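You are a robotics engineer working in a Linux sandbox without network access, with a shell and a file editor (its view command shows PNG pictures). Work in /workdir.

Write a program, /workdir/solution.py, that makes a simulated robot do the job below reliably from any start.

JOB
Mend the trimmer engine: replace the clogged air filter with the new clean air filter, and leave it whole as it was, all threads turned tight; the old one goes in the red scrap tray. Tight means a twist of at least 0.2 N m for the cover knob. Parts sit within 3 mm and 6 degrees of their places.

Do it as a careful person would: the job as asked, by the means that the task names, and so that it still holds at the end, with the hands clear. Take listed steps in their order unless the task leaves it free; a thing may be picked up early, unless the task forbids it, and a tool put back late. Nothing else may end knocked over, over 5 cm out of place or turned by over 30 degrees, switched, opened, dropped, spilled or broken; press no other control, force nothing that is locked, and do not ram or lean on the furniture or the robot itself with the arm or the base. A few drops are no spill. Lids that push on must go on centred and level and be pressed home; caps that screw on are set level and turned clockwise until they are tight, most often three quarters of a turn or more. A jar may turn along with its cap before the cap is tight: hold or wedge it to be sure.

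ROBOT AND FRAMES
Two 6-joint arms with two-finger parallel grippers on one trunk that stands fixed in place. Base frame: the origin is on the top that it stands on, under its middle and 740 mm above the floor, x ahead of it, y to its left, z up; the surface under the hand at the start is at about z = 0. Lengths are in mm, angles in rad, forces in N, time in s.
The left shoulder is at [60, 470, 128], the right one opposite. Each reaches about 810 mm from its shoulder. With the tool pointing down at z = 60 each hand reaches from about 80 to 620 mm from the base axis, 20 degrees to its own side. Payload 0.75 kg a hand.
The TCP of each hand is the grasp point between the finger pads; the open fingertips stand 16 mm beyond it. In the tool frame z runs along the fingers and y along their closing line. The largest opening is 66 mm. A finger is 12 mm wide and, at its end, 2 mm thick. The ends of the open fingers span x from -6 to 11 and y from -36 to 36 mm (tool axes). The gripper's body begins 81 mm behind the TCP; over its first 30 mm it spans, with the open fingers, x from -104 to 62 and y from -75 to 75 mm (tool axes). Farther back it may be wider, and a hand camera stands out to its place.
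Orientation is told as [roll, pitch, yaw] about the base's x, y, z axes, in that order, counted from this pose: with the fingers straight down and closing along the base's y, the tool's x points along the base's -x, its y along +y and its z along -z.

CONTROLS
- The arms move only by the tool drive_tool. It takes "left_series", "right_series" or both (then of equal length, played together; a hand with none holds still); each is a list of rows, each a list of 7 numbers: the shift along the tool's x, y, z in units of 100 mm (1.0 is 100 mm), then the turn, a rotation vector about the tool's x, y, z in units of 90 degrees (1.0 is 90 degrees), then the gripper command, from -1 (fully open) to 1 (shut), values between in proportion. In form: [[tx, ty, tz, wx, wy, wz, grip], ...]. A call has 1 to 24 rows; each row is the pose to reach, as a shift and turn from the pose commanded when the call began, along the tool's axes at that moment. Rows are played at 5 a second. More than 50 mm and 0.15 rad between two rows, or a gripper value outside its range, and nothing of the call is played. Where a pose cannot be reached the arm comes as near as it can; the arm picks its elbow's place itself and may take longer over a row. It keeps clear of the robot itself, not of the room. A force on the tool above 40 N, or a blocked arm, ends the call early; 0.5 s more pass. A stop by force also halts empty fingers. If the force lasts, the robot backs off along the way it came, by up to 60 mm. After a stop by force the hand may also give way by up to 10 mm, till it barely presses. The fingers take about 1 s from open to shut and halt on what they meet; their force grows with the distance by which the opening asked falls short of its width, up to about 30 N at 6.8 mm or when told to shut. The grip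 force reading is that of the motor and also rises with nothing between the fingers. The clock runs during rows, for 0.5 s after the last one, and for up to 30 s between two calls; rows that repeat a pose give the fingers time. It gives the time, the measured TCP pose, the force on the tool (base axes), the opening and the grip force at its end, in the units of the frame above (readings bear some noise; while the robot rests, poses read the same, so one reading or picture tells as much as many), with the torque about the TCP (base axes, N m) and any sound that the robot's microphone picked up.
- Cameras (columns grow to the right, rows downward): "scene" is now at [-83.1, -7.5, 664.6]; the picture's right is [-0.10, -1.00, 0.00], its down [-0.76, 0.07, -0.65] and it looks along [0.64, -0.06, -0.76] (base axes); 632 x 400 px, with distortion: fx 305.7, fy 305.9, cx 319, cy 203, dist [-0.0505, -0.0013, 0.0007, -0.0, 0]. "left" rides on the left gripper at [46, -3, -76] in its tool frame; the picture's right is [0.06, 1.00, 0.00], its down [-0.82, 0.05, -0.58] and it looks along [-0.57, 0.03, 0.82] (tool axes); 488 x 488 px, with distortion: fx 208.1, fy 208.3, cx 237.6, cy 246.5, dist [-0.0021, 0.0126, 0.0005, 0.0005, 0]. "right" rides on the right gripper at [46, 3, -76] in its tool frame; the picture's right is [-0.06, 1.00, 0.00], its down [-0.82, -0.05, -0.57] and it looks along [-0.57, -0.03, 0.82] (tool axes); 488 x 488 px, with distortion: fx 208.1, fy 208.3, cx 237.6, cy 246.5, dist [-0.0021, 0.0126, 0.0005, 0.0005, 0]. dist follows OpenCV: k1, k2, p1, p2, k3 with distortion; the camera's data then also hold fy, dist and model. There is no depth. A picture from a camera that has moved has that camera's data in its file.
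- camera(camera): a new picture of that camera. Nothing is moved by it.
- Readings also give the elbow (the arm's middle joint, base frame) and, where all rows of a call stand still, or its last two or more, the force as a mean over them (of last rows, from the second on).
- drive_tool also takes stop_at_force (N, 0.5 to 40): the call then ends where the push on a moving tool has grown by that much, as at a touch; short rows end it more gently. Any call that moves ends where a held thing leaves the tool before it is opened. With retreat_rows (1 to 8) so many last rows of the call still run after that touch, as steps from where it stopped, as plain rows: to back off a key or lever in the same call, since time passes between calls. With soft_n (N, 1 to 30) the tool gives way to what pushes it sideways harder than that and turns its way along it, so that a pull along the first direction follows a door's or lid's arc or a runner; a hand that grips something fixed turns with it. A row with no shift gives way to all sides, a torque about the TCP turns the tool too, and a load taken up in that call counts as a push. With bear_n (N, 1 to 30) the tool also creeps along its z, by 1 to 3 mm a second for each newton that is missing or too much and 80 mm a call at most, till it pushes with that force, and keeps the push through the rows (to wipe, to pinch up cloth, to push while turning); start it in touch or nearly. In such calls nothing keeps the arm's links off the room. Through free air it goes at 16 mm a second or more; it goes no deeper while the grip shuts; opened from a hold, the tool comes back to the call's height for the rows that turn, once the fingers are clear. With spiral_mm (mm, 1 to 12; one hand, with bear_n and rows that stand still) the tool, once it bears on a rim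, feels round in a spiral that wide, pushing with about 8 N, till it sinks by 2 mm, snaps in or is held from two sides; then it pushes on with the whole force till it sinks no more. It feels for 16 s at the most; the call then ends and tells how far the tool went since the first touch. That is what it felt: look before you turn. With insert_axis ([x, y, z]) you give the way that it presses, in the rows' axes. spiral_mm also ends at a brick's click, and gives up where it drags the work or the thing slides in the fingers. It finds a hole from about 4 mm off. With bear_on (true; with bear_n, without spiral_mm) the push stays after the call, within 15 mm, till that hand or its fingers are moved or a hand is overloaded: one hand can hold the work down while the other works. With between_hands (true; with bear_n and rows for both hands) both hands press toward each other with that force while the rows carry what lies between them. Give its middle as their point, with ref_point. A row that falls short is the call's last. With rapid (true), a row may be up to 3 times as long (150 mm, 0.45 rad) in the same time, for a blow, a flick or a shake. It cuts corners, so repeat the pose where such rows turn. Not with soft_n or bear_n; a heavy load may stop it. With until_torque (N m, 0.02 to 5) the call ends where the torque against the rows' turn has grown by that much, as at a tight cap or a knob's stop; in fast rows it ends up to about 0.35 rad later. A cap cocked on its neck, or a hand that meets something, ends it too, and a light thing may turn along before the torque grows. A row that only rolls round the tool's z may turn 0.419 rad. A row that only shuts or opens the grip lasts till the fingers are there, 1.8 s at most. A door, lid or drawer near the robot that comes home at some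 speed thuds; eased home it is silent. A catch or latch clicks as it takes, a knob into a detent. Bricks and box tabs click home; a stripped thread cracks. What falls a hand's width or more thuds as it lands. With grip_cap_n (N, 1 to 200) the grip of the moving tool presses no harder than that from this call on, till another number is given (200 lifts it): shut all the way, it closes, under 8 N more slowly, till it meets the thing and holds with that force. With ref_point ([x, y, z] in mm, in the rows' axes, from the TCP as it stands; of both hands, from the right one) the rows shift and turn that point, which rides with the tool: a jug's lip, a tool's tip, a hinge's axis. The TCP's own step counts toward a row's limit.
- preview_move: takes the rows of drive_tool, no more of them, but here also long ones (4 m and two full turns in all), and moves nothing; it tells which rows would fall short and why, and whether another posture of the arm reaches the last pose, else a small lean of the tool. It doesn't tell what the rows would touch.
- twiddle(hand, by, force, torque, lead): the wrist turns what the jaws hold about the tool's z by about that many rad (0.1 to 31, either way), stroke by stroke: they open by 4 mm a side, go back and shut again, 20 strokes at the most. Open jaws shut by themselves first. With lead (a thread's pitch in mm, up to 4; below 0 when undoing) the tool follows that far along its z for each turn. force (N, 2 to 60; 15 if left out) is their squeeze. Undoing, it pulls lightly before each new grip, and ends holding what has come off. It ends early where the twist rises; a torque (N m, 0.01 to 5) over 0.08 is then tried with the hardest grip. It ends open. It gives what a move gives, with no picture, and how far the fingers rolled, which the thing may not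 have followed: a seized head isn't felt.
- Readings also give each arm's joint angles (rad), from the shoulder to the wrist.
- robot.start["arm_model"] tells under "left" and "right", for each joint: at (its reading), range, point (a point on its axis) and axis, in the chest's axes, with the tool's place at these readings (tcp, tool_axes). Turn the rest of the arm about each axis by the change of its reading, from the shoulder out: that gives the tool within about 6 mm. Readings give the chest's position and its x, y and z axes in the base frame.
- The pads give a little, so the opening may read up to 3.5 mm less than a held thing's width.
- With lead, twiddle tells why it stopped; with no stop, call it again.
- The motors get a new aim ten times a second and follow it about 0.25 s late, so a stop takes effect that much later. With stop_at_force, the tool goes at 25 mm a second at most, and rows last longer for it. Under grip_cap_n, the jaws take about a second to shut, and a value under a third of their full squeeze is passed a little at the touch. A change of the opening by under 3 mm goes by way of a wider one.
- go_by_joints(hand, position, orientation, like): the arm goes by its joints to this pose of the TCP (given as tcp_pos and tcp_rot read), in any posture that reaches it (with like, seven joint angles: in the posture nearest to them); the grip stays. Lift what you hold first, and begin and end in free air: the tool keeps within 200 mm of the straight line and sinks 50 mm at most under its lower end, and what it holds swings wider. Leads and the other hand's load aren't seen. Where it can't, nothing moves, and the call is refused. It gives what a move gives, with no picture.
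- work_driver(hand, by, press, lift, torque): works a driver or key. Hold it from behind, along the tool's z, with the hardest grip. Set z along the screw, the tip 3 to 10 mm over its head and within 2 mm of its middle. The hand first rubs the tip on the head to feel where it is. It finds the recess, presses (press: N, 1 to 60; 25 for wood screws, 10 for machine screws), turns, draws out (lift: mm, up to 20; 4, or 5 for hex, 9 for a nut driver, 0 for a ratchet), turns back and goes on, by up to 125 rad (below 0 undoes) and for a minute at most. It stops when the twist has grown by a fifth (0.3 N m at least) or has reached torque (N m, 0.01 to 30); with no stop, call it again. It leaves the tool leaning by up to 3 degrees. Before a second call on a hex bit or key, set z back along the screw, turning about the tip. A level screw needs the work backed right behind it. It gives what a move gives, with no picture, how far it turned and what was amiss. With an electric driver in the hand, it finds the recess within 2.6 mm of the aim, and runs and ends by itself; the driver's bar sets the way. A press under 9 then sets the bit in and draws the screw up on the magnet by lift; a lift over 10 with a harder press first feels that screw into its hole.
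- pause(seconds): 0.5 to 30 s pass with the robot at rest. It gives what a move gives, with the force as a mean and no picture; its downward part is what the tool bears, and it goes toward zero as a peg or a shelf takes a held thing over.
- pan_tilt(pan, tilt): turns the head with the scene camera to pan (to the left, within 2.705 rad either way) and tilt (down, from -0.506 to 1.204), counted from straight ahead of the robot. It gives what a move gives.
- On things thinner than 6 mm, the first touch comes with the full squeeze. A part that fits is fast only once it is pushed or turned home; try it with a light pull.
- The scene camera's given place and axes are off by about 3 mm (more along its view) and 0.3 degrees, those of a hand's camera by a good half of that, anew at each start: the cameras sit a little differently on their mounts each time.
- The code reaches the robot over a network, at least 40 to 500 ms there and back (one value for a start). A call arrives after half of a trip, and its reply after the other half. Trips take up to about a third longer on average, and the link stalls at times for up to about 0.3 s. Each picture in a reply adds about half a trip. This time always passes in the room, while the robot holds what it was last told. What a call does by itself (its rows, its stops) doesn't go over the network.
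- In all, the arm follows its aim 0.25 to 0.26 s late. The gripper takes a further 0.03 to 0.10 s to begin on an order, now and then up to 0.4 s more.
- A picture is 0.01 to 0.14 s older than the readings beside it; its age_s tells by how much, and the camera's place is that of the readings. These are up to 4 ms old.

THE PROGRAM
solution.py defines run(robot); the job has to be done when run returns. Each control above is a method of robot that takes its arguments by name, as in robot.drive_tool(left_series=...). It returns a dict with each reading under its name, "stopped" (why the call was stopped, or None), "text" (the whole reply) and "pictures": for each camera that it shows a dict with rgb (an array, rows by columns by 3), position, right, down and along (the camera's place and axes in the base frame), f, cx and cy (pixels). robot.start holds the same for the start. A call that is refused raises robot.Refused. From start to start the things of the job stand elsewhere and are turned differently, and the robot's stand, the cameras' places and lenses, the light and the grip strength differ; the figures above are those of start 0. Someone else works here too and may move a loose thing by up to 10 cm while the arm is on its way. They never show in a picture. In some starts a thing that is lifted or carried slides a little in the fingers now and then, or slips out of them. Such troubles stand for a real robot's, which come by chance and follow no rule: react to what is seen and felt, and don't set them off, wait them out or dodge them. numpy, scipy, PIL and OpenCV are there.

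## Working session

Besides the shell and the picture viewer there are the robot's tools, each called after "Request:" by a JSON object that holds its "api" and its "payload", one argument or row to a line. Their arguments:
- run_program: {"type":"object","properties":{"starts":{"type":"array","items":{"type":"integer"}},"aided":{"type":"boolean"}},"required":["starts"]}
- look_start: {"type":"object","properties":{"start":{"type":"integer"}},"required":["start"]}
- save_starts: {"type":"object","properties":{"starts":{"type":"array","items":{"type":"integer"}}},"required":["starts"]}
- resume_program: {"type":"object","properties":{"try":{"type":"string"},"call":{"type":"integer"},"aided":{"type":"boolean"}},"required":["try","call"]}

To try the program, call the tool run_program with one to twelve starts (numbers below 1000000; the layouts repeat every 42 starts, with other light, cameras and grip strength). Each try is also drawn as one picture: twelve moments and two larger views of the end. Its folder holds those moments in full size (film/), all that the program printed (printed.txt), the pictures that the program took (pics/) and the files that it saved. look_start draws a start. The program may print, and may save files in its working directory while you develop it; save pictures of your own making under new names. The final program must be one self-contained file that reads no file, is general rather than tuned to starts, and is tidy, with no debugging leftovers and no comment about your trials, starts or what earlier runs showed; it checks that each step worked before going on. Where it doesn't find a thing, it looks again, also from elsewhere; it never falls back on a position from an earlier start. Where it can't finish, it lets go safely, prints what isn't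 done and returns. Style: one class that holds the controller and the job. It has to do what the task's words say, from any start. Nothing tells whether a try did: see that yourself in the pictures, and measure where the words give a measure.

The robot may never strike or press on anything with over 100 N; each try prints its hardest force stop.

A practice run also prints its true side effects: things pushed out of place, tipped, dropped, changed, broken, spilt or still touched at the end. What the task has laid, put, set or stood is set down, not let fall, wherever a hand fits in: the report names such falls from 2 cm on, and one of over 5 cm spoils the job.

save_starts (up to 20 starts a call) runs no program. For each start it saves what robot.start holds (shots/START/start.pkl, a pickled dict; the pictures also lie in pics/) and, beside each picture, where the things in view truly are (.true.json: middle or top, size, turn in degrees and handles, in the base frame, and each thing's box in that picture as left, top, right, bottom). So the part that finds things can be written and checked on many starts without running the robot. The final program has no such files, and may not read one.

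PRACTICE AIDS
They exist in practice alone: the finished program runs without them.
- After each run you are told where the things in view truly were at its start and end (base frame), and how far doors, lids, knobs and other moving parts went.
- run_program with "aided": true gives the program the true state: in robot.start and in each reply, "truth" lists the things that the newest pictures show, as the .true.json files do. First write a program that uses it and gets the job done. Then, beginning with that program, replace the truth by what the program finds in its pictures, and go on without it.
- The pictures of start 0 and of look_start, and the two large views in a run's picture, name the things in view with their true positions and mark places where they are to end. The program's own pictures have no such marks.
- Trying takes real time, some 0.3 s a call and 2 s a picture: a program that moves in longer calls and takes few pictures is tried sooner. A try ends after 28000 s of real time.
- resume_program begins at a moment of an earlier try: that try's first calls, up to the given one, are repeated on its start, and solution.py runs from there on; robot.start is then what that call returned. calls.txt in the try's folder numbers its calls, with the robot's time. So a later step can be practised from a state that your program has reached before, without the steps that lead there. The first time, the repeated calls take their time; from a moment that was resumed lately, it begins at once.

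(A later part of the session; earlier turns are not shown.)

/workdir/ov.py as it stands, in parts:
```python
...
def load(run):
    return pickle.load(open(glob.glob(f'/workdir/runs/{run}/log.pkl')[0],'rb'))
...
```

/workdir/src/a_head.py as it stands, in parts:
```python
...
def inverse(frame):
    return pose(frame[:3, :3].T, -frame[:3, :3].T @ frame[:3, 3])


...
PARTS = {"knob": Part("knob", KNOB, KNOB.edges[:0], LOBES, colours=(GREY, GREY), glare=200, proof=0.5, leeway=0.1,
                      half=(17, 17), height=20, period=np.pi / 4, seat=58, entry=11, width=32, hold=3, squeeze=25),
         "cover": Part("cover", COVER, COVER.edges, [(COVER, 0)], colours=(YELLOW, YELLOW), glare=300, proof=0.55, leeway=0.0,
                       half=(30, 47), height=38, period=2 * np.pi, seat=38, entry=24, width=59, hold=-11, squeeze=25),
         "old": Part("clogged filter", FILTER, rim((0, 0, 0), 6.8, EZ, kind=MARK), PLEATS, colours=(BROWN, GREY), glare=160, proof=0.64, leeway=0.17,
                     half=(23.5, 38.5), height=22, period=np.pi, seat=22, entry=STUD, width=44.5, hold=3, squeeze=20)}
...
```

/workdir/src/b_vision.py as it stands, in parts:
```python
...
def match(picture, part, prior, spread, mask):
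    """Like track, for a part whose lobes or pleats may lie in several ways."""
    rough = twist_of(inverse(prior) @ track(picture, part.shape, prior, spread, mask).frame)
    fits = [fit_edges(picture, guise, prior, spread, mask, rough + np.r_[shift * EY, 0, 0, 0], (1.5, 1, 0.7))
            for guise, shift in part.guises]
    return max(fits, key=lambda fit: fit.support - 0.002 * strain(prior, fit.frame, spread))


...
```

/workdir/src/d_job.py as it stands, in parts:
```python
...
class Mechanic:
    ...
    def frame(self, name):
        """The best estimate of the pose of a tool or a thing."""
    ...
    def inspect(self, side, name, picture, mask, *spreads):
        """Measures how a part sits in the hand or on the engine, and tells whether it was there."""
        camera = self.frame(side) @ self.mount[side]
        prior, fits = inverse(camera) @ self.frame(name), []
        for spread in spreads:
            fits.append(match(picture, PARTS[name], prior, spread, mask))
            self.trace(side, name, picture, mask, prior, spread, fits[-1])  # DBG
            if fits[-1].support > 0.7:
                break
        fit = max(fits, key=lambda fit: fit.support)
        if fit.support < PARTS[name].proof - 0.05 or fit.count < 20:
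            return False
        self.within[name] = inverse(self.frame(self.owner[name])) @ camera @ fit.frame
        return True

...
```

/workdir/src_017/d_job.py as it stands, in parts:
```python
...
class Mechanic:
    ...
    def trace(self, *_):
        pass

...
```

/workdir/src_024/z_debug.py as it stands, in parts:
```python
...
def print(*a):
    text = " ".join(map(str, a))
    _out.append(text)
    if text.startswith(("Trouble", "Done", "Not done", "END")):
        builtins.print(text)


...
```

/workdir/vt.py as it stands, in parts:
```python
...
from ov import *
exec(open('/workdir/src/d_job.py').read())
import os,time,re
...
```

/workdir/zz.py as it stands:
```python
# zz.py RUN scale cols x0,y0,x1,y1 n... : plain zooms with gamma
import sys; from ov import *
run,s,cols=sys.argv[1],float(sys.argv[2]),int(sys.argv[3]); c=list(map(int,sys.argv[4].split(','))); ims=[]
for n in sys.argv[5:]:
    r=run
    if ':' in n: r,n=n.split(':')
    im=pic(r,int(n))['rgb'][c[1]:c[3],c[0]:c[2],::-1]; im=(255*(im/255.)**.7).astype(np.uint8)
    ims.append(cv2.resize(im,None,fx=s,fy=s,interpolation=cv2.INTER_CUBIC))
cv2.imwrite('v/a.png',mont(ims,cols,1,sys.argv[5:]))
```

```bash
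cd /workdir; python3 - <<'E'
p='src/d_job.py'; s=open(p).read()
old=s[s.index('        prior, fits = inverse(camera) @ self.frame(name), []'):s.index('        if fit.support < PARTS[name].proof - 0.05')]
new='''        prior, fit = inverse(camera) @ self.frame(name), None
        for spread in spreads:
            if not fit or fit.support < 0.7:
                trial = match(picture, PARTS[name], prior, spread, mask)
                self.trace(side, name, picture, mask, prior, spread, trial)  # DBG
                fit = trial if not fit or trial.support > fit.support + 0.04 else fit
'''
s=s.replace(old,new); open(p,'w').write(s)
import pickle
L=pickle.load(open('runs/024_start103/log.pkl','rb'))
for n,c,a,o in L['log']:
    if n in(112,115): print(n,c,*o.get('truth',[]),sep='\n')
E
rm -f v/a.png; python3 zz.py 024_start103 1.3 3 0,0,488,488 112 117 120 132 135; cat res.py src/r.py src/x2.py
```

```text
112
camera
{'name': 'trimmer engine', 'centre': [215.0, 14.0, 99.0], 'size': [234.0, 160.0, 197.0], 'yaw': -130.0, 'tilt': 0, 'foot_top_z': [0.0, 197.0]}
{'name': 'clean air filter', 'centre': [341.0, 345.0, 15.0], 'size': [45.0, 76.0, 22.0], 'yaw': -143.0, 'tilt': 0, 'foot_top_z': [4.0, 26.0]}
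{'name': 'filter cover', 'centre': [490.0, 147.0, 19.0], 'size': [60.0, 94.0, 38.0], 'yaw': 23.0, 'tilt': 0, 'foot_top_z': [0.0, 38.0]}
{'name': 'cover knob', 'centre': [431.0, 209.0, 10.0], 'size': [34.0, 34.0, 20.0], 'yaw': -67.0, 'tilt': 0, 'foot_top_z': [0.0, 20.0]}
{'name': 'clogged air filter', 'centre': [229.0, 20.0, 161.0], 'size': [45.0, 76.0, 22.0], 'yaw': 50.0, 'tilt': 120, 'foot_top_z': [136.0, 186.0]}
{'name': 'scrap tray', 'top': [266.0, -266.0, 4.0], 'size': [144.0, 144.0], 'yaw': -90.0}
{'name': 'red scrap tray', 'centre': [266.0, -266.0, 6.0], 'size': [150.0, 150.0, 12.0], 'yaw': -90.0, 'tilt': 0, 'foot_top_z': [0.0, 12.0]}
{'name': 'blue spares tray', 'centre': [332.0, 313.0, 6.0], 'size': [150.0, 150.0, 12.0], 'yaw': -64.0, 'tilt': 0, 'foot_top_z': [0.0, 12.0]}
{'name': 'engine leaflet', 'centre': [557.0, -205.0, 133.0], 'size': [420.0, 193.0, 265.0], 'yaw': -97.0, 'tilt': 0, 'foot_top_z': [0.0, 265.0]}
115
camera
{'name': 'trimmer engine', 'centre': [215.0, 14.0, 99.0], 'size': [234.0, 160.0, 197.0], 'yaw': -130.0, 'tilt': 0, 'foot_top_z': [0.0, 197.0]}
{'name': 'clean air filter', 'centre': [341.0, 345.0, 15.0], 'size': [45.0, 76.0, 22.0], 'yaw': -143.0, 'tilt': 0, 'foot_top_z': [4.0, 26.0]}
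{'name': 'filter cover', 'centre': [490.0, 147.0, 19.0], 'size': [60.0, 94.0, 38.0], 'yaw': 23.0, 'tilt': 0, 'foot_top_z': [0.0, 38.0]}
{'name': 'cover knob', 'centre': [431.0, 209.0, 10.0], 'size': [34.0, 34.0, 20.0], 'yaw': -67.0, 'tilt': 0, 'foot_top_z': [0.0, 20.0]}
{'name': 'clogged air filter', 'centre': [229.0, 20.0, 161.0], 'size': [45.0, 76.0, 22.0], 'yaw': 50.0, 'tilt': 120, 'foot_top_z': [136.0, 186.0]}
{'name': 'scrap tray', 'top': [266.0, -266.0, 4.0], 'size': [144.0, 144.0], 'yaw': -90.0}
{'name': 'blue spares tray', 'centre': [332.0, 313.0, 6.0], 'size': [150.0, 150.0, 12.0], 'yaw': -64.0, 'tilt': 0, 'foot_top_z': [0.0, 12.0]}
{'name': 'red scrap tray', 'centre': [266.0, -266.0, 6.0], 'size': [150.0, 150.0, 12.0], 'yaw': -90.0, 'tilt': 0, 'foot_top_z': [0.0, 12.0]}
{'name': 'blue t-shirt', 'centre': [396.0, 696.0, 2.0], 'corners': [[143.0, 811.0, 3.0], [229.0, 465.0, 2.0], [562.0, 465.0, 2.0], [648.0, 811.0, 3.0]], 'top_z': 8.0, 'own_corners': [[229.0, 465.0, 2.0], [562.0, 465.0, 2.0], [648.0, 811.0, 3.0], [143.0, 811.0, 3.0]], 'lies_open': 1.0, 'neck': [396.0, 899.0, 2.0]}
{'name': 'engine leaflet', 'centre': [557.0, -205.0, 133.0], 'size': [420.0, 193.0, 265.0], 'yaw': -97.0, 'tilt': 0, 'foot_top_z': [0.0, 265.0]}
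# res.py RUN n : writes src/r.py with that snapshot
import sys,pickle,glob,zlib,base64
L=pickle.load(open(glob.glob(f'/workdir/runs/{sys.argv[1]}*/log.pkl')[0],'rb'))
print(list(L['snaps']))
if len(sys.argv)>2: open('/workdir/src/r.py','w').write('\n\nRESUME = %r\n'%base64.b64encode(zlib.compress(L['snaps'][int(sys.argv[2])])))


RESUME = b'eJy1XHk8VdvbN5MoiUQDKaWSiEzVfo5MlTkqpTIeIcPBMXUjKUmdihIlIrqVqJAhpb0kCk2KpFLGBlRo0CB6haf7q3vv7973/Xze84dzzj5rr7X2s5+1nuf5fr9bGN/B5RZcg6+QWEUOt1es8S4OP9vXn+0a+/3AKLavm6cn01eO6bXBzYs5eIzPy8GTGevKxxFwYnqxfZmx62IVjRisxsFejIonDnVnxLApHvzA5PD5uW0abuXJGP7RGVu5pgy34g12CIw1KjYPG/zO4WO7ebBjjbk4wi7e3mw7tjfLbtNgH1xcv57qzxFz8mA6eMk5uPnKuQycxvT9PlFXAdfRroKDw3rjsKyu4Q/KQ50wXUcMNjAMGz5uhZ1rYIORRgz7oc+uIsZcrqKD7cWwmQ4XzkFkaGQ5J++AH+NLDI8f8mPKOBG1n8c3wwarcCJ6f4yPV/zH+H/YAJv5c4QHB5bb6OXtODy69PDom7BPX4vhD9N+Hl0Xe/vxQf0/rl7j70fHZv4ccScP7w0bmM5/vgeTh2fBkhs6qfj/dA+K5f7NPRD2c/J1YMmxfR2Ch0efyuEdcJ1hF2XgDKqGzxT7eQaO2KPjfwy8euizP2eU78Dl/WkARby8P3U+/pfOi7Fz/KD451H+ysjYbGAGQ6tQbsDZXTyY7OEZzEEnGx64OMh++Ez7lJ9msGl4igzX4VvBYEX/MYOVjL+dATYbWGiOHv5MOT+Wgy/T7z+tMG94Dl4pw6f44kX+r6ywJuxfWEFkcA7sOX6ubr5oA83h8f1x/O0qwx+GO2ByBJ28fb2Yvn7ffWGw7Y+lFlk+/EFouO3gzy5oxeCuX7oa/DmM67/+HJ71d50zB/bXwc3MiDF0G7g4I70Dvex+nd7/1/j/cO1MzggPN6afnTeL6RVrBF3DU+TzYjptjP3Zxrt2/jKyvz+H35nJGogdA/s2v5Org5vXUMTwYLqwB97Hefl7soKVv18qU9nT34Pt5uD73Yc4Ina+TCdvL7+BwOPEjj0Qy+EfbBnLEfRyHmpyYKDLiFg9bsfYyNjlsYrG3MYCEbGulgPjsYNZzO+n8LhoxUbtHPqVl8O9MNbMzGzZt4HX4B9jLnasY5SeisLN3L7ZGV2wasqzGfepMpBb/2Bu3Z4uyDx1RV1E1gFWF/N5PTH9BiMNFfx5ErogduA0VwtXq++ju674MbYx745Y13VRekMLg8tsyAT2IcOmsGb89XF7xq2bA6/MtUPfdwYyEg4PvJqCh96l3YeOd7kzXAZfoUPHP3sz1L6/WobPtw4bOv7Qe+i7iMNQ+8mbGP9uvr++usjHKxaqsikdsCY+q/636Y2Av/zd8bJXETmik5+SACOunPPFbdDp4pGyc8YDcqPToVcirQNmn3+62HFKI8TzzX873tGeFJ552i+cvg0aE+t7WYejyCaFERG9/Z1/Y18+Y76h+YaFXO4vSvzWSTZoRsh1afmAXj/Xo9GftpLBSRR7M5KmiUSKXmPB47wkF+NvnfC2nHWwbWcUDNpLzYHRuUXu+vSx4VAvGd9y1T8KAmHkYpGB/gbtpcxm/NkWP9llcH7sAX/0ddvgOuDCf2HaiMGJqvyupDexo7kL9lmxp8V/q4M7Ejrnso2fg16Z1paxwrqgJZmukh/Nxbj91X2U2M3/tWMV/41jFf/kWK8chhxlNrt46HvgkGPUegwdH8ssHny/FDJ0fLrP0PvzlcWDDmUZNtTv+OHjhquG+h//f3YsmK7Qk1n2oIP4VI1SO7C74YcD/d1xmeNmwvPePIbmhTxuISdegtqoUpsZV56Aetduncy6DjKxmbx12tkAgh6Vn00cGbD8fm6xsetW0vRcS6w8g0N+szW88Ly/k/yTY30zbLQ6OeAI61lWWgu3sMllp/XmVw9vIUMLyocRx3xyJUCUTfS4DK6PH3AsvonrYj/kccignQ6vKr46ZmSYV/MWMGm8lFx3jEPGHFgQ+m5g3MGLUPy3juXPEfJz9fb3cB5Ol0z/PGXeIQcb/8uNZ+CNH7xQ/399XvF/nufPEXDw2uDB9Pu7wdG7uQu6c+tsq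2D1s/jIrJinZMS0BZOCynthqpcis60uh5heN1hlat0PCWtkDlbnVcDfTQr7k591a+Su1lb4th9Wl9MVpM/7dGO1Mi9Dhig9qDt1B8zf7KiSvNgGTw4U6RRpvyFDk+X383AYiEL/MNflB0xK3x3zg2Ll9KSIe6HwlnfyTr25LPJ06T6HKJ6tRGSXV/cJc2fimrz6yMkThv84V66gtblfOUAYSumWFlP8SXDbdFWhTA4xfUxy7h1nQ1iNyqJQSzYMfx+eq+D3AOrmtWFotkYMi7BBu7v6GzHMh+7FQJuBLIr9o81OV/+ogWv09Pb3Yv/dNf7hv7J+LL5qmXNgF+F2J3JSOylRNpL94NRM9GKVjOTrDRjyKVtGPu3qhGOSe08J6KVD7LOpLpunp8LKAMO21bNayOTYgCSpR4tJmRSD8cKjmVz1Z6wrmtkOI29v+ir8+/Lif+O/f2W1P2aYkhmjKrPrLLksrjB3kkI7cY/gSp28ppnUqG04n/TNkFE25qnJ2u5OuFUdd+ru6NPktZXJxQ8CKUSOXMlRbuZh+IbkPKlK8SRWTcv5+B2aSUPL2K0C89qh07H9cb+31b+a4YCN/QaqVKZv8Pfc5b/Nljm6RKFm6yGY1CdhfKyvEy69DvmNleIEp2OmqMXeCGRI3SsMHzhOamedPmsRdgjCxE5Oi6edQKZGJll/YVCx17amvS/1nSCjr6P1vZQzWep6veXdwL5RbOV30l1N/l/tB3+1v/IY80Z+n+FiOe7htmHuw5cu9LMJwoazB/vhIpPLkPFzew3Gf2+/8uf2YUb/vX2Y/S/9L/+H/l1+bs+w+Yf+N/4yn/X/0J41uKcN3M//cpvHva1ZeafgLhjt9UupIm+I/tyuA08/jgPrNXkNsygvRsyusSsGjsOc/MPrv7ebeW7kjtfyuqD+sWRH9QtfRkje1fSuxbpE4MOY1Tevjib+Djtyvw3c5oHxvU4rTSVc//X1d7eZ+8dt1huqW7jQvX91cyvGz++K/+Kacey/nNL47T9b9e/a/cW1/Nt2f33NPH9cs/1QS4mhmchxin/uwQ2PD703RgzPeGHxT+0bh1GeX9szfIdtxOQIDNQkXk7MWI7EUCXi6+Dl7O2pbMdyc9roMXBYzM5uw/fdwoHt7WvnNPBnoLBw/cCRsLNzdGP/+SfO2F+6cdqgoT6QLFroGQ28H4iNGLjU7/WP6E9n/2gwEM/YDuxBUM2dZ2B17xJrcTh4omC9zYg5BnGr1fOOyXB43bycYneJpfsF6RepbbUJl/mo8/jRHl1/jrCrg5+dv5sXW23e92JL6PtH5oaBLMJ4IK7I/DStXwafYGfHCg6y8/caumg7KybT2Yrp48/8bpgDse6CAzPhiPxydJl8ajuv2dCt4xoozv/sbQNf1nB4/NX/qMFc1/9VBSYm2MHo19DRME/iyjE7uSmh/Pu9MeabOXiHHL9bbNAWfx5h1mA4Xmwx8KOeoctb3YY44rbHX6L4sSfp3Wp+zPaVHZjKhxYGrs2HUqP776clJBOy4KDI59nH4Bm3mfemvU0wo6ZEafUaLkapdoGE+G9bidMebtP1IbPgQTKb0XXdG+pGCamOUvIlr9vfKUu1JpDPMWJRh3dugIxj+iYyaifhS2TQR+dD9TBvkmBTotczWLbBekKBxieyNHO2w/OT3oxwkUUjljvqMZ4f2K8/2tqBUXNs9mHFW92Ea9vOnkpbFmM7R/r4CW6f4gphoaAFKytJuUrvljy3Hrhs7isXfHcTI/iFnkqijC+j5PhV5ZN71BjeqYfkbm3/RtJfbKAYa0IYPUx3yub6Bsa4mtM7MyboMSZk+NjtsGWT+VccH783YDE2lWSEqfWxivUiUl4lV2ozpvqkiWTrXCU1lYdVpPlYjJcNH+XG17EYK47br7ozQ4ex+fTV/H2GrwczFo6AH8uX6eD8FzvJLONZO4ZCkCYXF3U28vJLRW6olwr1+VB1iFp1o95DPpJQQQ1mhSmOqXRVvdqrysjTdIsSl12Z83PKecFif/jkA6/u+/T1jvSHXXBow9oLakBrMW99y22llOw38To9zacnBSy7xH3qHMUfdT3TTiKGfnlxxrn8Wcvowh2yEhfmpVFrUk/E3380n/RqLjphamVJwk7GX1WZMIHs36RQWUoFEKev+g3PggwgP6y+dONCQeD0Z/noLmih+HbO8js8z4moqz19U5W3FLJkdWKKA1vpfp5Ja+bGN1NsQ48aoSgg62W0ygrns4i8tujIx6afKVeZ236/5dTRNlJy97ULWKTOvj82bv0mwog8tjpivw6R0l4pkRv8jq58U8Rj0+xE2LukY4IyjIDT3Mh21GilDDR1vqSnt1AmAjNlE9r0iM9dSW0nTy1QnlvNZav+gdqnKlz5JeI9jXY8YzzD8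sltXljzbHJq1i0u8jDbJ5/nQyIVHWfpk2x1g5qxeM2V0yer6Ecc9ts9o11Jq3axxzNNF1B8Z3vdqNAL3BLuRc2+eoU++nz5nueNe6lXSY5zI89HU8rRgm+m6+vS6ZeydCPfxtIm+d/kKlzTqNRPlm874uaRwC9JX7XXmBKmreLdgiR9svf43NfjiDkoneuwlBi3kmw26KmWNTUmF65371HXKafV3lfmh4zVhsa1Rm0vF60ipuG20lItc4jxlLxT29pLaOlFYirBwl6w8+54y4TYmSDmaKupFCNDFo56wTwbeYoOzVs9ukPWGeQy8tnpr1cQ9V61+dK7Lcl0HzJCafdd2npt8BXB+9IgE1tyJGXKShL/fFdETJIRGWsXtbr2+TX6osBWmbaQFZCgM3K+JmVJojVj2jRu2sJc607KaskTGv0R7fh5dcnDQ81iECk2ziY2aQ999YPZ7LC0L7S8yKOOWXXvKJP06Gvbmnwh5Yzf+Hpdd3LE/fVYytYStPqnFsxXoymuQv4wi+jT1FghLh2eI2fo8m8ajDPtQdSJR64K9d4RVEV02TP7eTn0dMeXo+urNcAwcr7Nk5GGMI8nPlY1XQ2q2KsUHDqMyO3CUWILv1pBkF2t3SdRDehxmq849XIllSOupKHwRJhoj9JO8htvBXHmdNqk6MnwZP99v9bj1yjNO02vXlkHEROPvG6dcDVgbbujOyd4LnBvMs0/6PKAklEqsNgW7UPC3SMli5jrof195QrRmQtIgOQN3d8zu6nWsx8K/J2nw3aJHqajmxWULvy0bUyiOnDdt+V1jb1O6bNXC3f32JN3r/WlKllOsH3czF2dEetJJGv52S+fXv9Y1+iPaMewDYoH1zrlUvVTTqtGG7lSx4xtznu2Z9OaaUdi53/8Qpt47urwOPqFChqjeKDujhBMKN57oWX5Knpcw/ykV35uNN+uAGL80olSNjC5HRqiTO9M3KfJLu+/nHhGqE3wrj1F1xWGrHJopVnNx7iu172jjQ4Izn5TdoGWUzdT3dx1jRLenzwvLomL3Apw8z3/uZyq3Mt+seCZNz3xWlaC1fZWetPGpgYT/6/0XlOpj19JMl2lElLsoOpBq9rV+hVXjoZDtVrbzCrL6aClGXek4Dl1/FvNhCue/nRMk2Ga1+f7lG7t+UkPmnhAlEWJjjOXJnesqp3fz99Fu2yNqNmq20FHyC/gG/Oln+aRUky3n5RNbRDZ9jlqhTt9fSIltbLxG7W39MpjureR9of2jLvy3VTelGuCZmlrf+yPuK7RH9GOy2TFl90R4wWxfdxf1j6spGcmuL0ep2ZGzB/fDpV5MBN6ORslD/GzyYXnJx9NVSugUtfPlS8+mkFP32a9Z8mEWOrxyoUx8ty29I2lybQti0Md5WuplBILp3P2gvnC0eMgKDfuHg9LFRqNVWLpi9pwU9PBxZ97KbnJKti8/Mki4C6bcjpwjj4cjVaNzPW6RFV4s+wuTV1IukVlX8QeXAxH3k0csTpvKmQlTxx9hTuPOp9cV9mR7wBxW6N93R6ZEdtZbwxsr7ylfUqbSptVs+najKRRKVLziYzkJp3CKSqweESypvLOJfDkysU3n0NK6GkKtbNN7qkQ6YkdAgoyDMjM57mREcOAwlGK6RcTLlKesoKLvaTNgXl2u7Ct7mri+ruZfXz2RAhtsUkLtaj5EWdwf8R1jf6IdrzD2r5VMkwCQnTnyeSn2INl7++niiTnwdwumyc3vFeCGbv66aWL5dTKOafOmsSco3yXRYpxyxbS+dpmvnoW8ZR9GjmkvX8bNcPNXzV4XiW938LoS2uqPmif5hHKl9Mhp9/LW7YK8pLgpoaEeydsiMemgBI/B10I0Dts+uXITDg663c/Q8enFNt+hfwxRxHikciOCulfCEKvO6SXuUpAeUTxl8kVjyiH96vKp6asIvKRCRGdRQuIYFN2rlCDEtSfmPPkwesequnM1oevprLJ3XDNqZBoQYwFTH7jrrUnRWoX9aKWiUJxrHFPQKo29AZuNV4drAtc8nN66vSngJzaq/eKnDrKV9Pff0aKKRkno5r2Ltoaep09C1RO6JCOjB3meyW6f8RrjDO4P+K6Rn9EO96kF7nM9RZg7ArO0uvY+Bi+ZGSeTT5WTI5Pdkq8I7uEuIbOOR4yp4Xe/5B/EY/SR6o0U3HVSY8qWuuQjWFrXQ8142R23TLlyVDsWJVcphECYSUO7ZGPr8EivbUPG15kw/oFiWMvGD6CSUe27rbqOALha1UVb8zNhr3dHWKHfjMlm4p0Ht4NvAKm3bcp1o0UEMuvdxIctx82mIzSn1FnQiIiZK8FrXwNmc6Mz1D6gujPCHpjZr6ZKB4JjRi50YIEvT7c67j2JfDYvy2bENlGFDt3vdya5kU0zx7neTHCi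eQUBl4v6LsCjwpDDsotOwQvl/fcmrjlHPC8PLJZxseYEKcsxkv597BLttFv/2kaqi+dGnHn6nUi0do4/16NC8G8B+M1xhncH3Fdoz+iHeNEBOdLjRVg1O2IOyO9pAZqfIvKl1k4gUpM2fnWpQuhsP6TeGTWXJK69ESm1lshIpv5wE41/AtdfiJea96LPoorpNl52Z45sKRkaqRQTzHcmzo5x/bhdpJjWSsJ5m/J+rAgAfmiVoibPS9Sf2UhmS4ZniRs5Qj6aRLT/PsfkE0lfpI6q1rg5sjJjr3lkaTxzqwe7hoH2HW3wCxqaxVUTjj8eFFRE1jnE9v8thiStYQxSXrGOnKj2FK5b+Uj0q1oXr1m6m34mNx4Z7daIempUDU5e8qPKLUKiTmrPCLK3NoFW7taYM2a88W1vmdIqt7aRfefOMKrmXdaOk6nE49d40yXtL6DisXNsq8Y18CeWXU4OjSAYP6IeQ/Ga4wzuD/iukZ/RDu+aWiy1VjMwzA1e6i3dqYBYQjfa9i1cgFhT6vl7RNVARv3y0+2FDZSQZbLebyje6ijvs463i391PL7XOermhPI+UA/3UbxMlLEWCNzYNt2ONdyt1I4qAoi924/2a5eSzS0x1Ukfs6D2+FzDOb+pk+E2ZGjK68mg3zNpm7NsGoy/eALyZMPd4DY2paYSqY+qXGtuN9gcgyUzjzNmaVdCte1+u2Pd9yDp5fr3giKAuzqGk0HlF0d8N9Nldn5OWR2hGzeiw9FwNmj5mcWYQmNY5cVXfycDmtF3ryZXFJDeoXy81JmZ4BJVo2TpYkBCRUrLSmTToVNNhc9rEMuw6yeCbzVTU9hlp7F1WOy037k4Zg/Yt6D8RrjDO6PuK7RH9GOrWXRN46280Fr2itK3fsCveHe4lesWzVUwo6onKuRNM3cldUtF1xGr8gPjHHY8Jq6zrN/RNedIFi67rnsBRUPEpQu9doqwgoO3X6aEeEUQXZQpxbNz98AFnbxOdydubRs/VIlOcmPlO/ZUytFO0yJeEXFnFltnjDRMq551XtxImOWdoSb8Znijik58X4Xk8QaXCy3MbMgcU4tpgovP9CGktI584VLafoEp2y7P4vcviE1MaHUmphUKz1b4jeJJHYvPNu7t57+1NcSkxbOJMfyNb2LD2+Er78tXmAdPBsC2vJuKVr0Un0HZ71/N4JJOkFhrOhSQ1h/YMJrq9mKRGRp/gebxHoa6xnMwzF/xLwH4zXGGdwfcV2jP6IdNU4vW/nNjRd8ijO7qrp76V6bxdvmkxJK6P38jGOPT1Gt+e+vL9zXRpskjtD69MSeTFeIVNkU6kTmlRs13l3lBk+YdzbqN5lC0x7udsN99uBbfT12nN4yUn5I3lwwupFak6+9Zi7lCCorWqZdtlaGMJUNS2a46gHXhHSHvZr1VPj2pS7FSxSAtVBJeTnTFG5HylVKySwmrkuy4z6LZlAh4SZlu3nVYXSAlEHoCwvYI+m2KqrUiGQe2D9p/ZcSSrHV6cLUbR7wfCSjjT5nB06VMZmsddPBZbuQcZp4EzWjvPhTbMIseLu5TDYiwADOqwY9l+VeQK6FH7hXFpNPYV2I9Qzm4Zg/Yt6D8RrjDO6PuK7RH9GOZvorJi+p4IJ5Sxdcsp53nn6Yqcu/OamTnnDf7IuAZDclFLbtjvNqexgPK4Mf2q4HX547FvFVuvAqd9/6N5/mE/XGrKQyhxUk4GP15xiiATtzHx0OGvmCdrHgmyY4fy2xKLggnntLGZ4u4PLQEDQkX5d7m2pebKYVe32s92f00xbpqjuXeOoT6+fmxS3dc6FvymaJ525n6aNqvtWH+8YRVmb5oe0CS4hZWpqoerwmULmtcwuUSuneLQGqq+RYhHFdJSuP356cuq2fcTGPIhcFFEY8nN5GTz+zYeqBRZJknuoX8Y1JFInrviU/unw2vOzZ/eZyQR6N9TXWhVjPYB6O+SPmPRivMc7g/ojrGv0R7ahLuzg0L66ifCdmPG0xjaC5nxtsd998l9avyMh/YzyB0NY76KwJU8g1NwnxwHBucvaA+CLvjskg/1m6Xz6FFxjz5oQ/5z5EL+sTjNMTpamFH0crni6eQhhvz8fs4MyGlM+eEry6o+DiosxGXldCNUsmSex14AJO9rhzoimiwFDKf6AVFUBl1W2PS3PfR70Rm689o1EIJFwcJKZaisMUbaIeJfaGDpi3JfJYdxp1/MauhReeyoOh3/6u+a+VYH5I2TVlI0USoPluebh9Ap225autvRcPsLyWxFfYvqFic5268pXK6NzyJC8HiXgKcQqsr7EuxHoG83DMHzHvwXiNcQb3R1zX6I9oR3G1dxMOvflIrWHd9bvsV0EvPFDnO/HYdNIbU/5FvHw6GV/Ypyje4kJihJVDDrbMJB3eF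xev26hCXLnu1nSpTIOJqeWz/U6codoXaVlpR08lgctCNk4cpUYuGTWtTxfXBLbzJrVc95X0zH13P5uZ9NFy9XlHTOoeUfYKzwu3H5UB80P+XrUBLGpH5LaPmyK4iftoU7PstvfU6LnGZe2UHNzTjB7JJR9BTa39klp9fyFwB2hIhtGLoO3r3kXmFxeAy9ujCjXRN6nVPuMOvVZtpYsUzy8N+L2DmmJyXVffSBRyVjyzcBIIpBDvQZwC62usC7GewTwc80fMezBeY5zB/RHXNfoj2vHg1j1RumHcUCs8LTf7qy0onxjRyae0CCTOl+UkX1gFKQUiN+f6MeCo8IpRstsoEs5vPXdSuySJv0qd9Lr0nh5nOFawljIgYfoHuRu6jYH77OPN/uIaxGTZvKUXz3XTUyPHV1UGT4Xcifzj8yvUybb8CRcLNEVIKdk771nJBdr99KEFUk+V4OOnMwZi17VJpkQLS7deBJ6X+1ksOHGbFlM6L2t81YeEenrOzfigTpaUqpgZH5wO4VO9JqdKvaUVzWZszJwhDa4uhyV2ViiTWK2CfJ1pb6murJqbKQVFNOJmiPcgToH1NdaFWM9gHo75I+Y9GK8xzuD+iOsa/RHtGEB7XTuhOYIhydE6GbPzMeHqiRNS+HaQ3JUUs5H3vwb1i1d51WrXQevMjMzY7pOwaKHQjbbxPrDXVNxeR6IXHo/avnn3hyYomXi4bIrRSeKd9VV2XJgPcF2vGlG/bRqhQ5f4qY8rhWuXF7mptiZCFm+UR4i4FmQVynecW7YHFk8Ivhw2sgI+vFmXksG3Cy4GPux2UDKHE0WP+xVbP0J/85x91mMeQZxrzsHJVV5gHTOrVrLYB0Sot59eaSbAqe6Ht30LLkFV2qe70VetSNmXNPrqWF1A/BFxM8R7EKfA+hrrQqxnMA/H/BHzHozXGGdwf8R1jf6Idjybp3FdYCMv4/aoCt1v766SHQneggo5XZA4ZZJ0jdFHEF5TJC7tlw83mX2B71U8iUrbutI4gfNki3+oWt/KT/C55lzlTsOjRGVTTNJu8CT2/Jx39J6rIKRqF1m7pAkcTlorKzn9DqktKVSyqAIsDWTnTpeoASq17lKF/TPY0/btZkleLlwQmCD0cJIB6Ixh681rvERup1KPnq3sAYEr9nN7TMJBabbRbtf1XkQk3FekbPFtYE2w5b2RXQdfPPMsPCceJg2WC6fvWG4IiOMi/oi4GeI9iFNgfY11IdYzmIdj/oh5D8ZrjDO4P+K6Rn9EO26H01EpWT0wflH7leBOGnSPdvfdzL0L0SsSKmz478Khk33r31PmZPOXTsvRH85A4ha5zWN/rwQ7Fdvt/rOKobnwnqViiwXhbuw7eFo1nvx2pIMvY2k27Mxeslpa9hqQ8Hgd65QWqkgl0Ov9zc3Epm7Gu9shF2FasvOUz9k34ZETn8rLc2NAAqo+HNhZSL6MMGmompwLh74JhKqH1INzesT2hHNLSYLO2ucXWmNg7pvR2ibLs2Heyn3cXAoFoME+3n0WpAHxcMRxEX9E3AzxHsQpsL7GuhDrGczDMX/EvAfjNcYZ3B9xXaM/oh3PNr5hHFCUYii2XPX2uPGKNI5NvL405TzRaIiWPH5mB1ly+L6EcD4PQ6vgfozduU7SWdln3D5jD2n8wGKERUSQWarPXSTYPcB7/WD2irTnoH5R9OVt5knS894+ouLbCtjRdG31Kktuhs3+5QG/W76CZrEyFr/MDqLVfsbxRaI3nNIIf/xBm4dx7zdv42tv35Bj/RtCD/ikkkf1DKHPbjuIyI4ejwyqBxZvMff9zHuDxPGl2fX4ngAzc9vJoz55AfIKiIcjjov4I+JmiPcgToH1NdaFWM9gHo75I+Y9GK8xzuD+iOsa/RHtGFK29tuEmbwMrjsfzAodFcH3bPfyXXVusKw7kusCTz40xsxPW2XLzUjoN7q9XeoMWJpl7E076ArCymfNWSm1pDxv6aq2OQ1Av0+0W5EfT4paU88/ih9PAkZvfLW2vp68Kt1/7caVZnBhZq+4JZdMXGI9tMFGjnxab7g1RrYI+sfl7NB8xM1IrzF0qlW/AO/lupOkZruDyNew9OjUO6QozGfFxZ4WUBph4yOdVERUljuPmzRCkyA/g7wC4uGI4yL+iLgZ4j2IU2B9jXUh1jOYh2P+iHkPxmuMM7g/4rpGf0Q7hrCUU68nPYHE1UL7tOxmQdKYrJeWEaVkbCQj9+D+QjiX2bjuhcolSHEpYvGEc5GEV+dn5DvkkJQMnlLVgJPEOvreScej1aCZ3jYynksMtAxW+3N25pPTiy/InCs/QHjcJuks2lIHCYHli5MmTwPpJRH6Oxclk+jjx7c92pIG6mqpgUGRD8BdgGfJ6RvycO79Ol227RHibOW0pnfsH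iLZ7fOVP+8abDa14NmbK/2D50J+BnkFxMMRx0X8EXEzxHsQp8D6GutCrGcwD8f8EfMejNcYZ3B/xHWN/oh2PPSpfQbz8UjQDxLwnHhtFjmtzHWu4q0TpNnuHOH4UgX2yp67vKtUAOSe5Machg0kNbbewbDGgGz+bXd2Ev9kOPt11IntNodpg4b7ihtKfUgkvb9w8mNj4ioR19ewfRJ567U77LgeoRMP9KV8YjlBqOX9K/3q7vB2lXHL/cZP1KvdcusbDPjhiU30ASNNFyJe22sUfN8UZOI7k5VeTyM5qel01Lt7NPKFyHMhP4O8AuLhiOMi/oi4GeI9iFNgfY11IdYzmIdj/oh5D8ZrjDO4P+K6Rn9EO/YutqmoLxVmBAXGLXR5foicLnwWHMpzBxKNG8yerltGlhu007beTdDaNyP8zYR6GLW5n7Nl6yVi7aa6+lrSMqiqXleaKtcB9IOgzVclmyBtRArk7LtCWOJx5s5+jrAna+JTLikehlCyTjwnIgk+TXbZU+d3nsgnRFfMWjOHxDo+5pWIbYLg4tflaw1+h9kXQ+2n12WQubM506YZrAfkXZEvRJ4L+RnkFRAPRxwX8UfEzRDvQZwC62usC7GewTwc80fMezBeY5zB/RHXNfrjDzse+drNv3AEg7202va9SSGZHKSQJ9HsCaGFhxxNah6QlCATS8+Kh/Al3ckjqPMEbJrOqhi5cjoJo74eONX5lNz+RA7YejdAeFp2q3vtGdi81unUaQUNMj9N4dWFgBuk08WyjDrGzQj3v2Z73vkiFL27LRBFO0Mh+97nJMm7RM3AUP71yGaoTjz/bK5LFrG4lq7JVAWC/DXyrsgXIs+F/AzyCoiHI46L+CPiZoj3IE6B9TXWhVjPYB6O+SPmPRivMc7g/ojrGv0R7ZjwzVaWPvMSghQMZ5fvG8j/5i8OlIk5QJbn8jEN7CLAJ6oze8zDbMgv4E95KcIN9dwphrVCcYQx8V205f6DsMwtPbRDPB+q3iyYWv1yHOSrPVHuET8HPH29Jc2nzsBs7ZU7kk4Ww7UJlxut8lSAnrQmaOe4AFJ0qrA8V2wfNM2/tdh7YRr4ys17Y50sDKgDQP4aeVfkC5HnQn4GeQXEwxHHRfwRcTPEexCnwPoa60KsZzAPx/wR8x6M1xhncH/EdY3+iHaMNd4q+fmkPDBXaOpPvsUkzbV7s87uNCTObKlk8Qpect+7w/RkxHG6WNxHZOcFFinZ1/Q+fpEpUf8gpS3dp0paK32CHi4qpV+XPArOCbQF+9KTsl6V7rBftHlyToMKuWb6IVixgA+eXDY4cWMsk7R+PLLUtnMZFL9jcL41ziEyd+1LktnVNOopUAeA/DXyrsgXIs+F/AzyCoiHI46L+CPiZoj3IE6B9TXWhVjPYB6O+SPmPRivMc7g/ojrGv0R7eiv8floVZgQw1riskhfZwFZ8dbdf86dLBjf5mcl9Xs7LcJseziJtx9iL2tVmYaVkDUTzZ6IR2STennFY13PzIh4U+LYEvdGiHFS2G+47AFZXi2tmeBzhkgqvR1ZT7sQjSqJUTcf9IKQerRs39MqQiRPSe25cAu2Jd+ulnew+qFLQT0F6gCQv0beFflC5LmQn0FeAfFwxHERf0TcDPEexCmwvsa6EOsZzMMxf8S8B+M1xhncH3Fdoz+iHfs9RrgxnQUYRgUj3ebOzybTQpXOurLWwzrRsR+nZdSDDWusiWAGF+PomstCD/rjieiqU6lHt3jA+rbtjLMyTyFzhCnXS/V6YPPG6Z2P8iVtopun0EJLiEeXtk1VYgUoKh15qvq+B0SmlEw0qgqGCaLPVOL6vQH1PahLQT0F6gCQv0beFflC5LmQn0FeAfFwxHERf0TcDPEexCmwvsa6EOsZzMMxf8S8B+M1xhncH3Fdoz+iHb9xz070U3oH7Rb3CmrPScN5d4nWJZ+zSFt70xSb00EwUoAh2P64CnbPnqg5c8EseLC5Yfq0KXHklVzn7JOh7nBqHUt8NP8dEAhNzGvfNBbK7QTc+avsSdcVmxHHR8aTc1bf3qloXIfUhW63tvJU/tBJob4HdSmop0AdAPLXyLsiX4g8F/IzyCsgHo44LuKPiJsh3oM4BdbXWBdiPYN5OOaPmPdgvMY4g/sjrmv0R7SjzOP3e27OY0F4o9gHT3M9EjXJOua5hw0YBt0Vvx25hKQxzqx7dPMrpSOys3tficWA3VYserFjEvHazCWVISsIuS5NZRaa2fQhn6ie8qMvaduDudvmzdGFAMUy35gt8qSK3zuO+bmLQr0Z6qRQ34O6FNRToA4A+WvkXZEvRJ4L+RnkFRAP/4HjDuOPiJsh3oM4BdbXWBdiPYN5OOaPmPdgvMY4g/sjrmv0R7Tjw64X5Yu/CjLsMrji0uubo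Ofirr660jIo2d4gfmSzMbm5xaXI+nobaDx67Rot95Toz1QIqi3JIrdejt0evcaHPFpmwN+y9wsIJd9ZcbTsJqkvWMCpUiqB45dc6zPytAB1e6g3Q50U6ntQl4J6CtQBIH+NvCvyhchzIT+DvALi4YjjIv6IuBniPYhTYH2NdSHWM5iHY/6IeQ/Ga4wzuD/iukZ/RDuWcinxxI4QZjxa1MCXrZcJY6oFHE6NDADBs+ncEqnNMFnUweTpiCZwsFvK0ec5BN6HP425cN5soE7nFji6bi8ocElrVT56B1sLMs1L92eTsfMP1jz+nQWof0TdHurNUCeF+h7UpaCeAnUAyF8j74p8IfJcyM8gr4B4OOK4iD8iboZ4D+IUWF9jXYj1DObhmD9i3oPxGuMM7o+4rtEf0Y6Fh+vSzlq+BtUck0l0lC2Z/LiqYszyk4Ra3aeWvN8BAscpe8huroajvILxF3omkLh3SxueM/aTw2er44U+nSAz7YszhCvLYNRMLZ8NYxk/dKSof0TdHurNUCeF+h7UpaCeAnUAyF8j74p8IfJcyM8gr4B4OOK4iD8iboZ4D+IUWF9jXYj1DObhmD9i3oPxGuMM7o+4rtEf0Y75DiVjMz5OhR1334sepl3AaVPvu8d7FckMxZJtkhpy4Pt8RdP4lpv08TFM+yvN84jptaATWo4mIFwVdYnHdQFh3B1nrhnPA6jHRR0p6h9Rt4d6M9RJob4HdSmop0AdAPLXyLsiX4g8F/IzyCsgHo44LuKPiJsh3oM4BdbXWBdiPYN5OOaPmPdgvMY4g/vjj3U97I9ox1ox7Rrrd4KMoIalAvvrLkGRSPu98dJ7IJPPmxIYtRbqBXL33J/WBDxTlibmi2QDu50eqXMsgpQfbFm0Qt8BUNeMelzUkaL+EXV7qDdDnRTqe1CXgnoK1AEgf428K/KFyHMhP4O8AuLhiOMi/oi4GeI9iFNgfY11IdYzmIdj/oh5D8ZrjDO4P+K6Rn9EO7ZbzmbZmPMx7qknmj8UjwUzvrOh6sKeID/Lqof/RBWZJnxf9+PDZhDdslp29bYCcmra+bA5kjoE9eGoa0Y9LupIUf+Iuj3Um6FOCvU9qEtBPQXqAJC/Rt4V+ULkuZCfQV4B8XDEcRF/RNwM8R7EKbC+xroQ6xnMwzF/xLwH4zXGGdwfcV2jP6IdPXaX7aPGvwA1iYRmHqUZsF5/YP+/E03MnRdWPRTdD5zxW7S0fa5A9blK6dOvxgHq7FEfjrpm1OOijhT1j6jbQ70Z6qRQ34O6FNRToA4A+WvkXZEvRJ4L+RnkFRAPRxwX8UfEzRDvQZwC62usC7GewTwc80fMezBeY5zB/RHXNfoj2jEs02maY+YUkLh0/4jjPSY5JC5tk5RsAnU9ieEr3KaTiVVythyeWhqfV0CdPerDUdeMelzUkaL+EXV7qDdDnRTqe1CXgnoK1AEgf428K/KFyHMhP4O8AuLhiOMi/oi4GeI9iFNgfY11IdYzmIdj/oh5D8ZrjDO4P+K6Rn9EO+YcmFyzYQY/Y+UZSZWDrAfkRJPiRblJWbBfwI8rMWL5j+c+8HkF1NmjPhx1zajHRR0p6h9Rt4d6M9RJob4HdSmop0AdAPLXyLsiX4g8F/IzyCsgHo44LuKPiJsh3oM4BdbXWBdiPYN5OOaPmPdgvMY4g/sjrmv0R7Rj+G+fK+Rv8DJSo/amb7x4nlgLPfXjVff+8fwMPveBzyugzh714ahrRj0u6khR/4i6PdSboU4K9T2oS0E9BeoAkL9G3hX5QuS5kJ9BXgHxcMRxEX9E3AzxHsQpsL7GuhDrGczDMX/EvAfjNcYZ3B9xXaM/oh0dph5JuJX/Fp7bhyzoclUh+BwSPj+Dz33g8wqos0d9OOqaUY+LOlLUP6JuD/VmqJNCfQ/qUlBPgToA5K+Rd0W+EHku5GeQV0A8HHFcxB8RN0O8B3EKrK+xLsR6BvNwzB8x78F4jXEG90dc1+iPaEeBKzoCHreUBh925fB7B3oN/UcHDt/gP+Ti8LMdHL8/Yco/9O/B3JW+P2XJ6+3hjB+9mIFDH/05AoFubNehf53jPvsvn4X8j39jMfjqhCWrrGhP3c0Lf336Fo9ju396Wrf/X7Ybeg092+s+5x8miY27LFZka7G/LvhTNz8d/+cHi/9Pk1T+h0lyDzcu9uuI3kVPLfq1GzyO7f5pWJ5/2e6nSc79l7dbbLuP8IzUgD9N8ufj/z+WHHBQTwcWi+kcu5PD5+Hg9v2dnz34/3GiOIJOrkynjQO/Rfkr/w8Zmb3A'


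TAGS = dict(knob="cover knob", cover="filter cover", old="clogged air filter", new="clean air filter")


def _truth(self, name):
    self.overview()
    t, e = self.truth[TAGS[name]], self.truth["trimmer engine"]
    off = carry(self.frame("engine"), (52.8, -2.2, 0))[:2] - e["centre"][:2]
    print("Done truth", name, self.n, t["centre"], t["yaw"], t["tilt"], t["foot_top_z"])
    pitch = np.radians(t["tilt"])
    self.suppose(name, upright(*(t["centre"][:2] + off), t["foot_top_z"][0], np.radians(t["yaw"])) @ stance_of(PARTS[name], pitch), 4, 1, 0.05)


def _shots(self, name):
    middle = middle_of(PARTS[name], self.frame(name))
    side = self.nearest(middle)
    base = self.lookout(side, middle, 75 + 2 * middle[2])
    for yaw in (0, 1.2, -1.2):
        self.travel(side, upright(*middle[:2], 0, yaw) @ upright(*-middle[:2]) @ base)
        picture, mask = self.snap(side)
        self.observe(side, "engine", picture, mask)
        camera = self.frame(side) @ self.mount[side]
        self.traces.append(dict(n=self.n, side=side, name=name, mask=np.packbits(mask), prior=inverse(camera) @ self.frame(name), spread=None, fit=(inverse(camera) @ self.frame(name), 0, 0, 0), model=None, owner="shot", camera=camera, truth=self.truth.get(TAGS[name])))
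        print("Done shot", name, self.n, round(pitch_of(self.frame(name)), 2), middle.round(), {k: v for k, v in self.truth.get(TAGS[name], {}).items() if k not in ("name", "box", "size")} if yaw == 0 else "")


def _lost(self, name):
    print("Trouble ignored", name, self.n)


def _lift(self, side, name):
    self.hand_over(name, side)
    self.rise(side, 35, 5)
    print("Done lift", name, name in self.look(side))


def _mend(self):
    for name in ("new", "knob", "cover"):
        self.wide = 1
        if name == "knob":
            self.attempt("edge", self.turn_over, name, [(np.pi / 2, 0, 1)])
            self.attempt("shots", _shots, self, name)
            self.attempt("edge", self.turn_over, name, [(2.55, 3, 1), (2.55, 15, 0.3), (2.2, 3, 0.1)])
        else:
            self.attempt("flip", self.turn_over, name, [(2.19, 3, 0.3), (2.19, 15, 0.1), (2.19, 30, 0.03)])
        self.wide = 0
        self.attempt("back", self.draw_back)
        _truth(self, name)
        self.attempt("shots", _shots, self, name)
    for name in ("cover", "new", "knob"):
        for _ in range(1 + (name == "knob")):
            if self.upset(name):
                self.attempt("turn " + name, self.turn_over, name)
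                self.attempt("back", self.draw_back)
        _truth(self, name)


Debug.mend, Debug.lost_sight, Debug.lift_off = _mend, _lost, _lift
```

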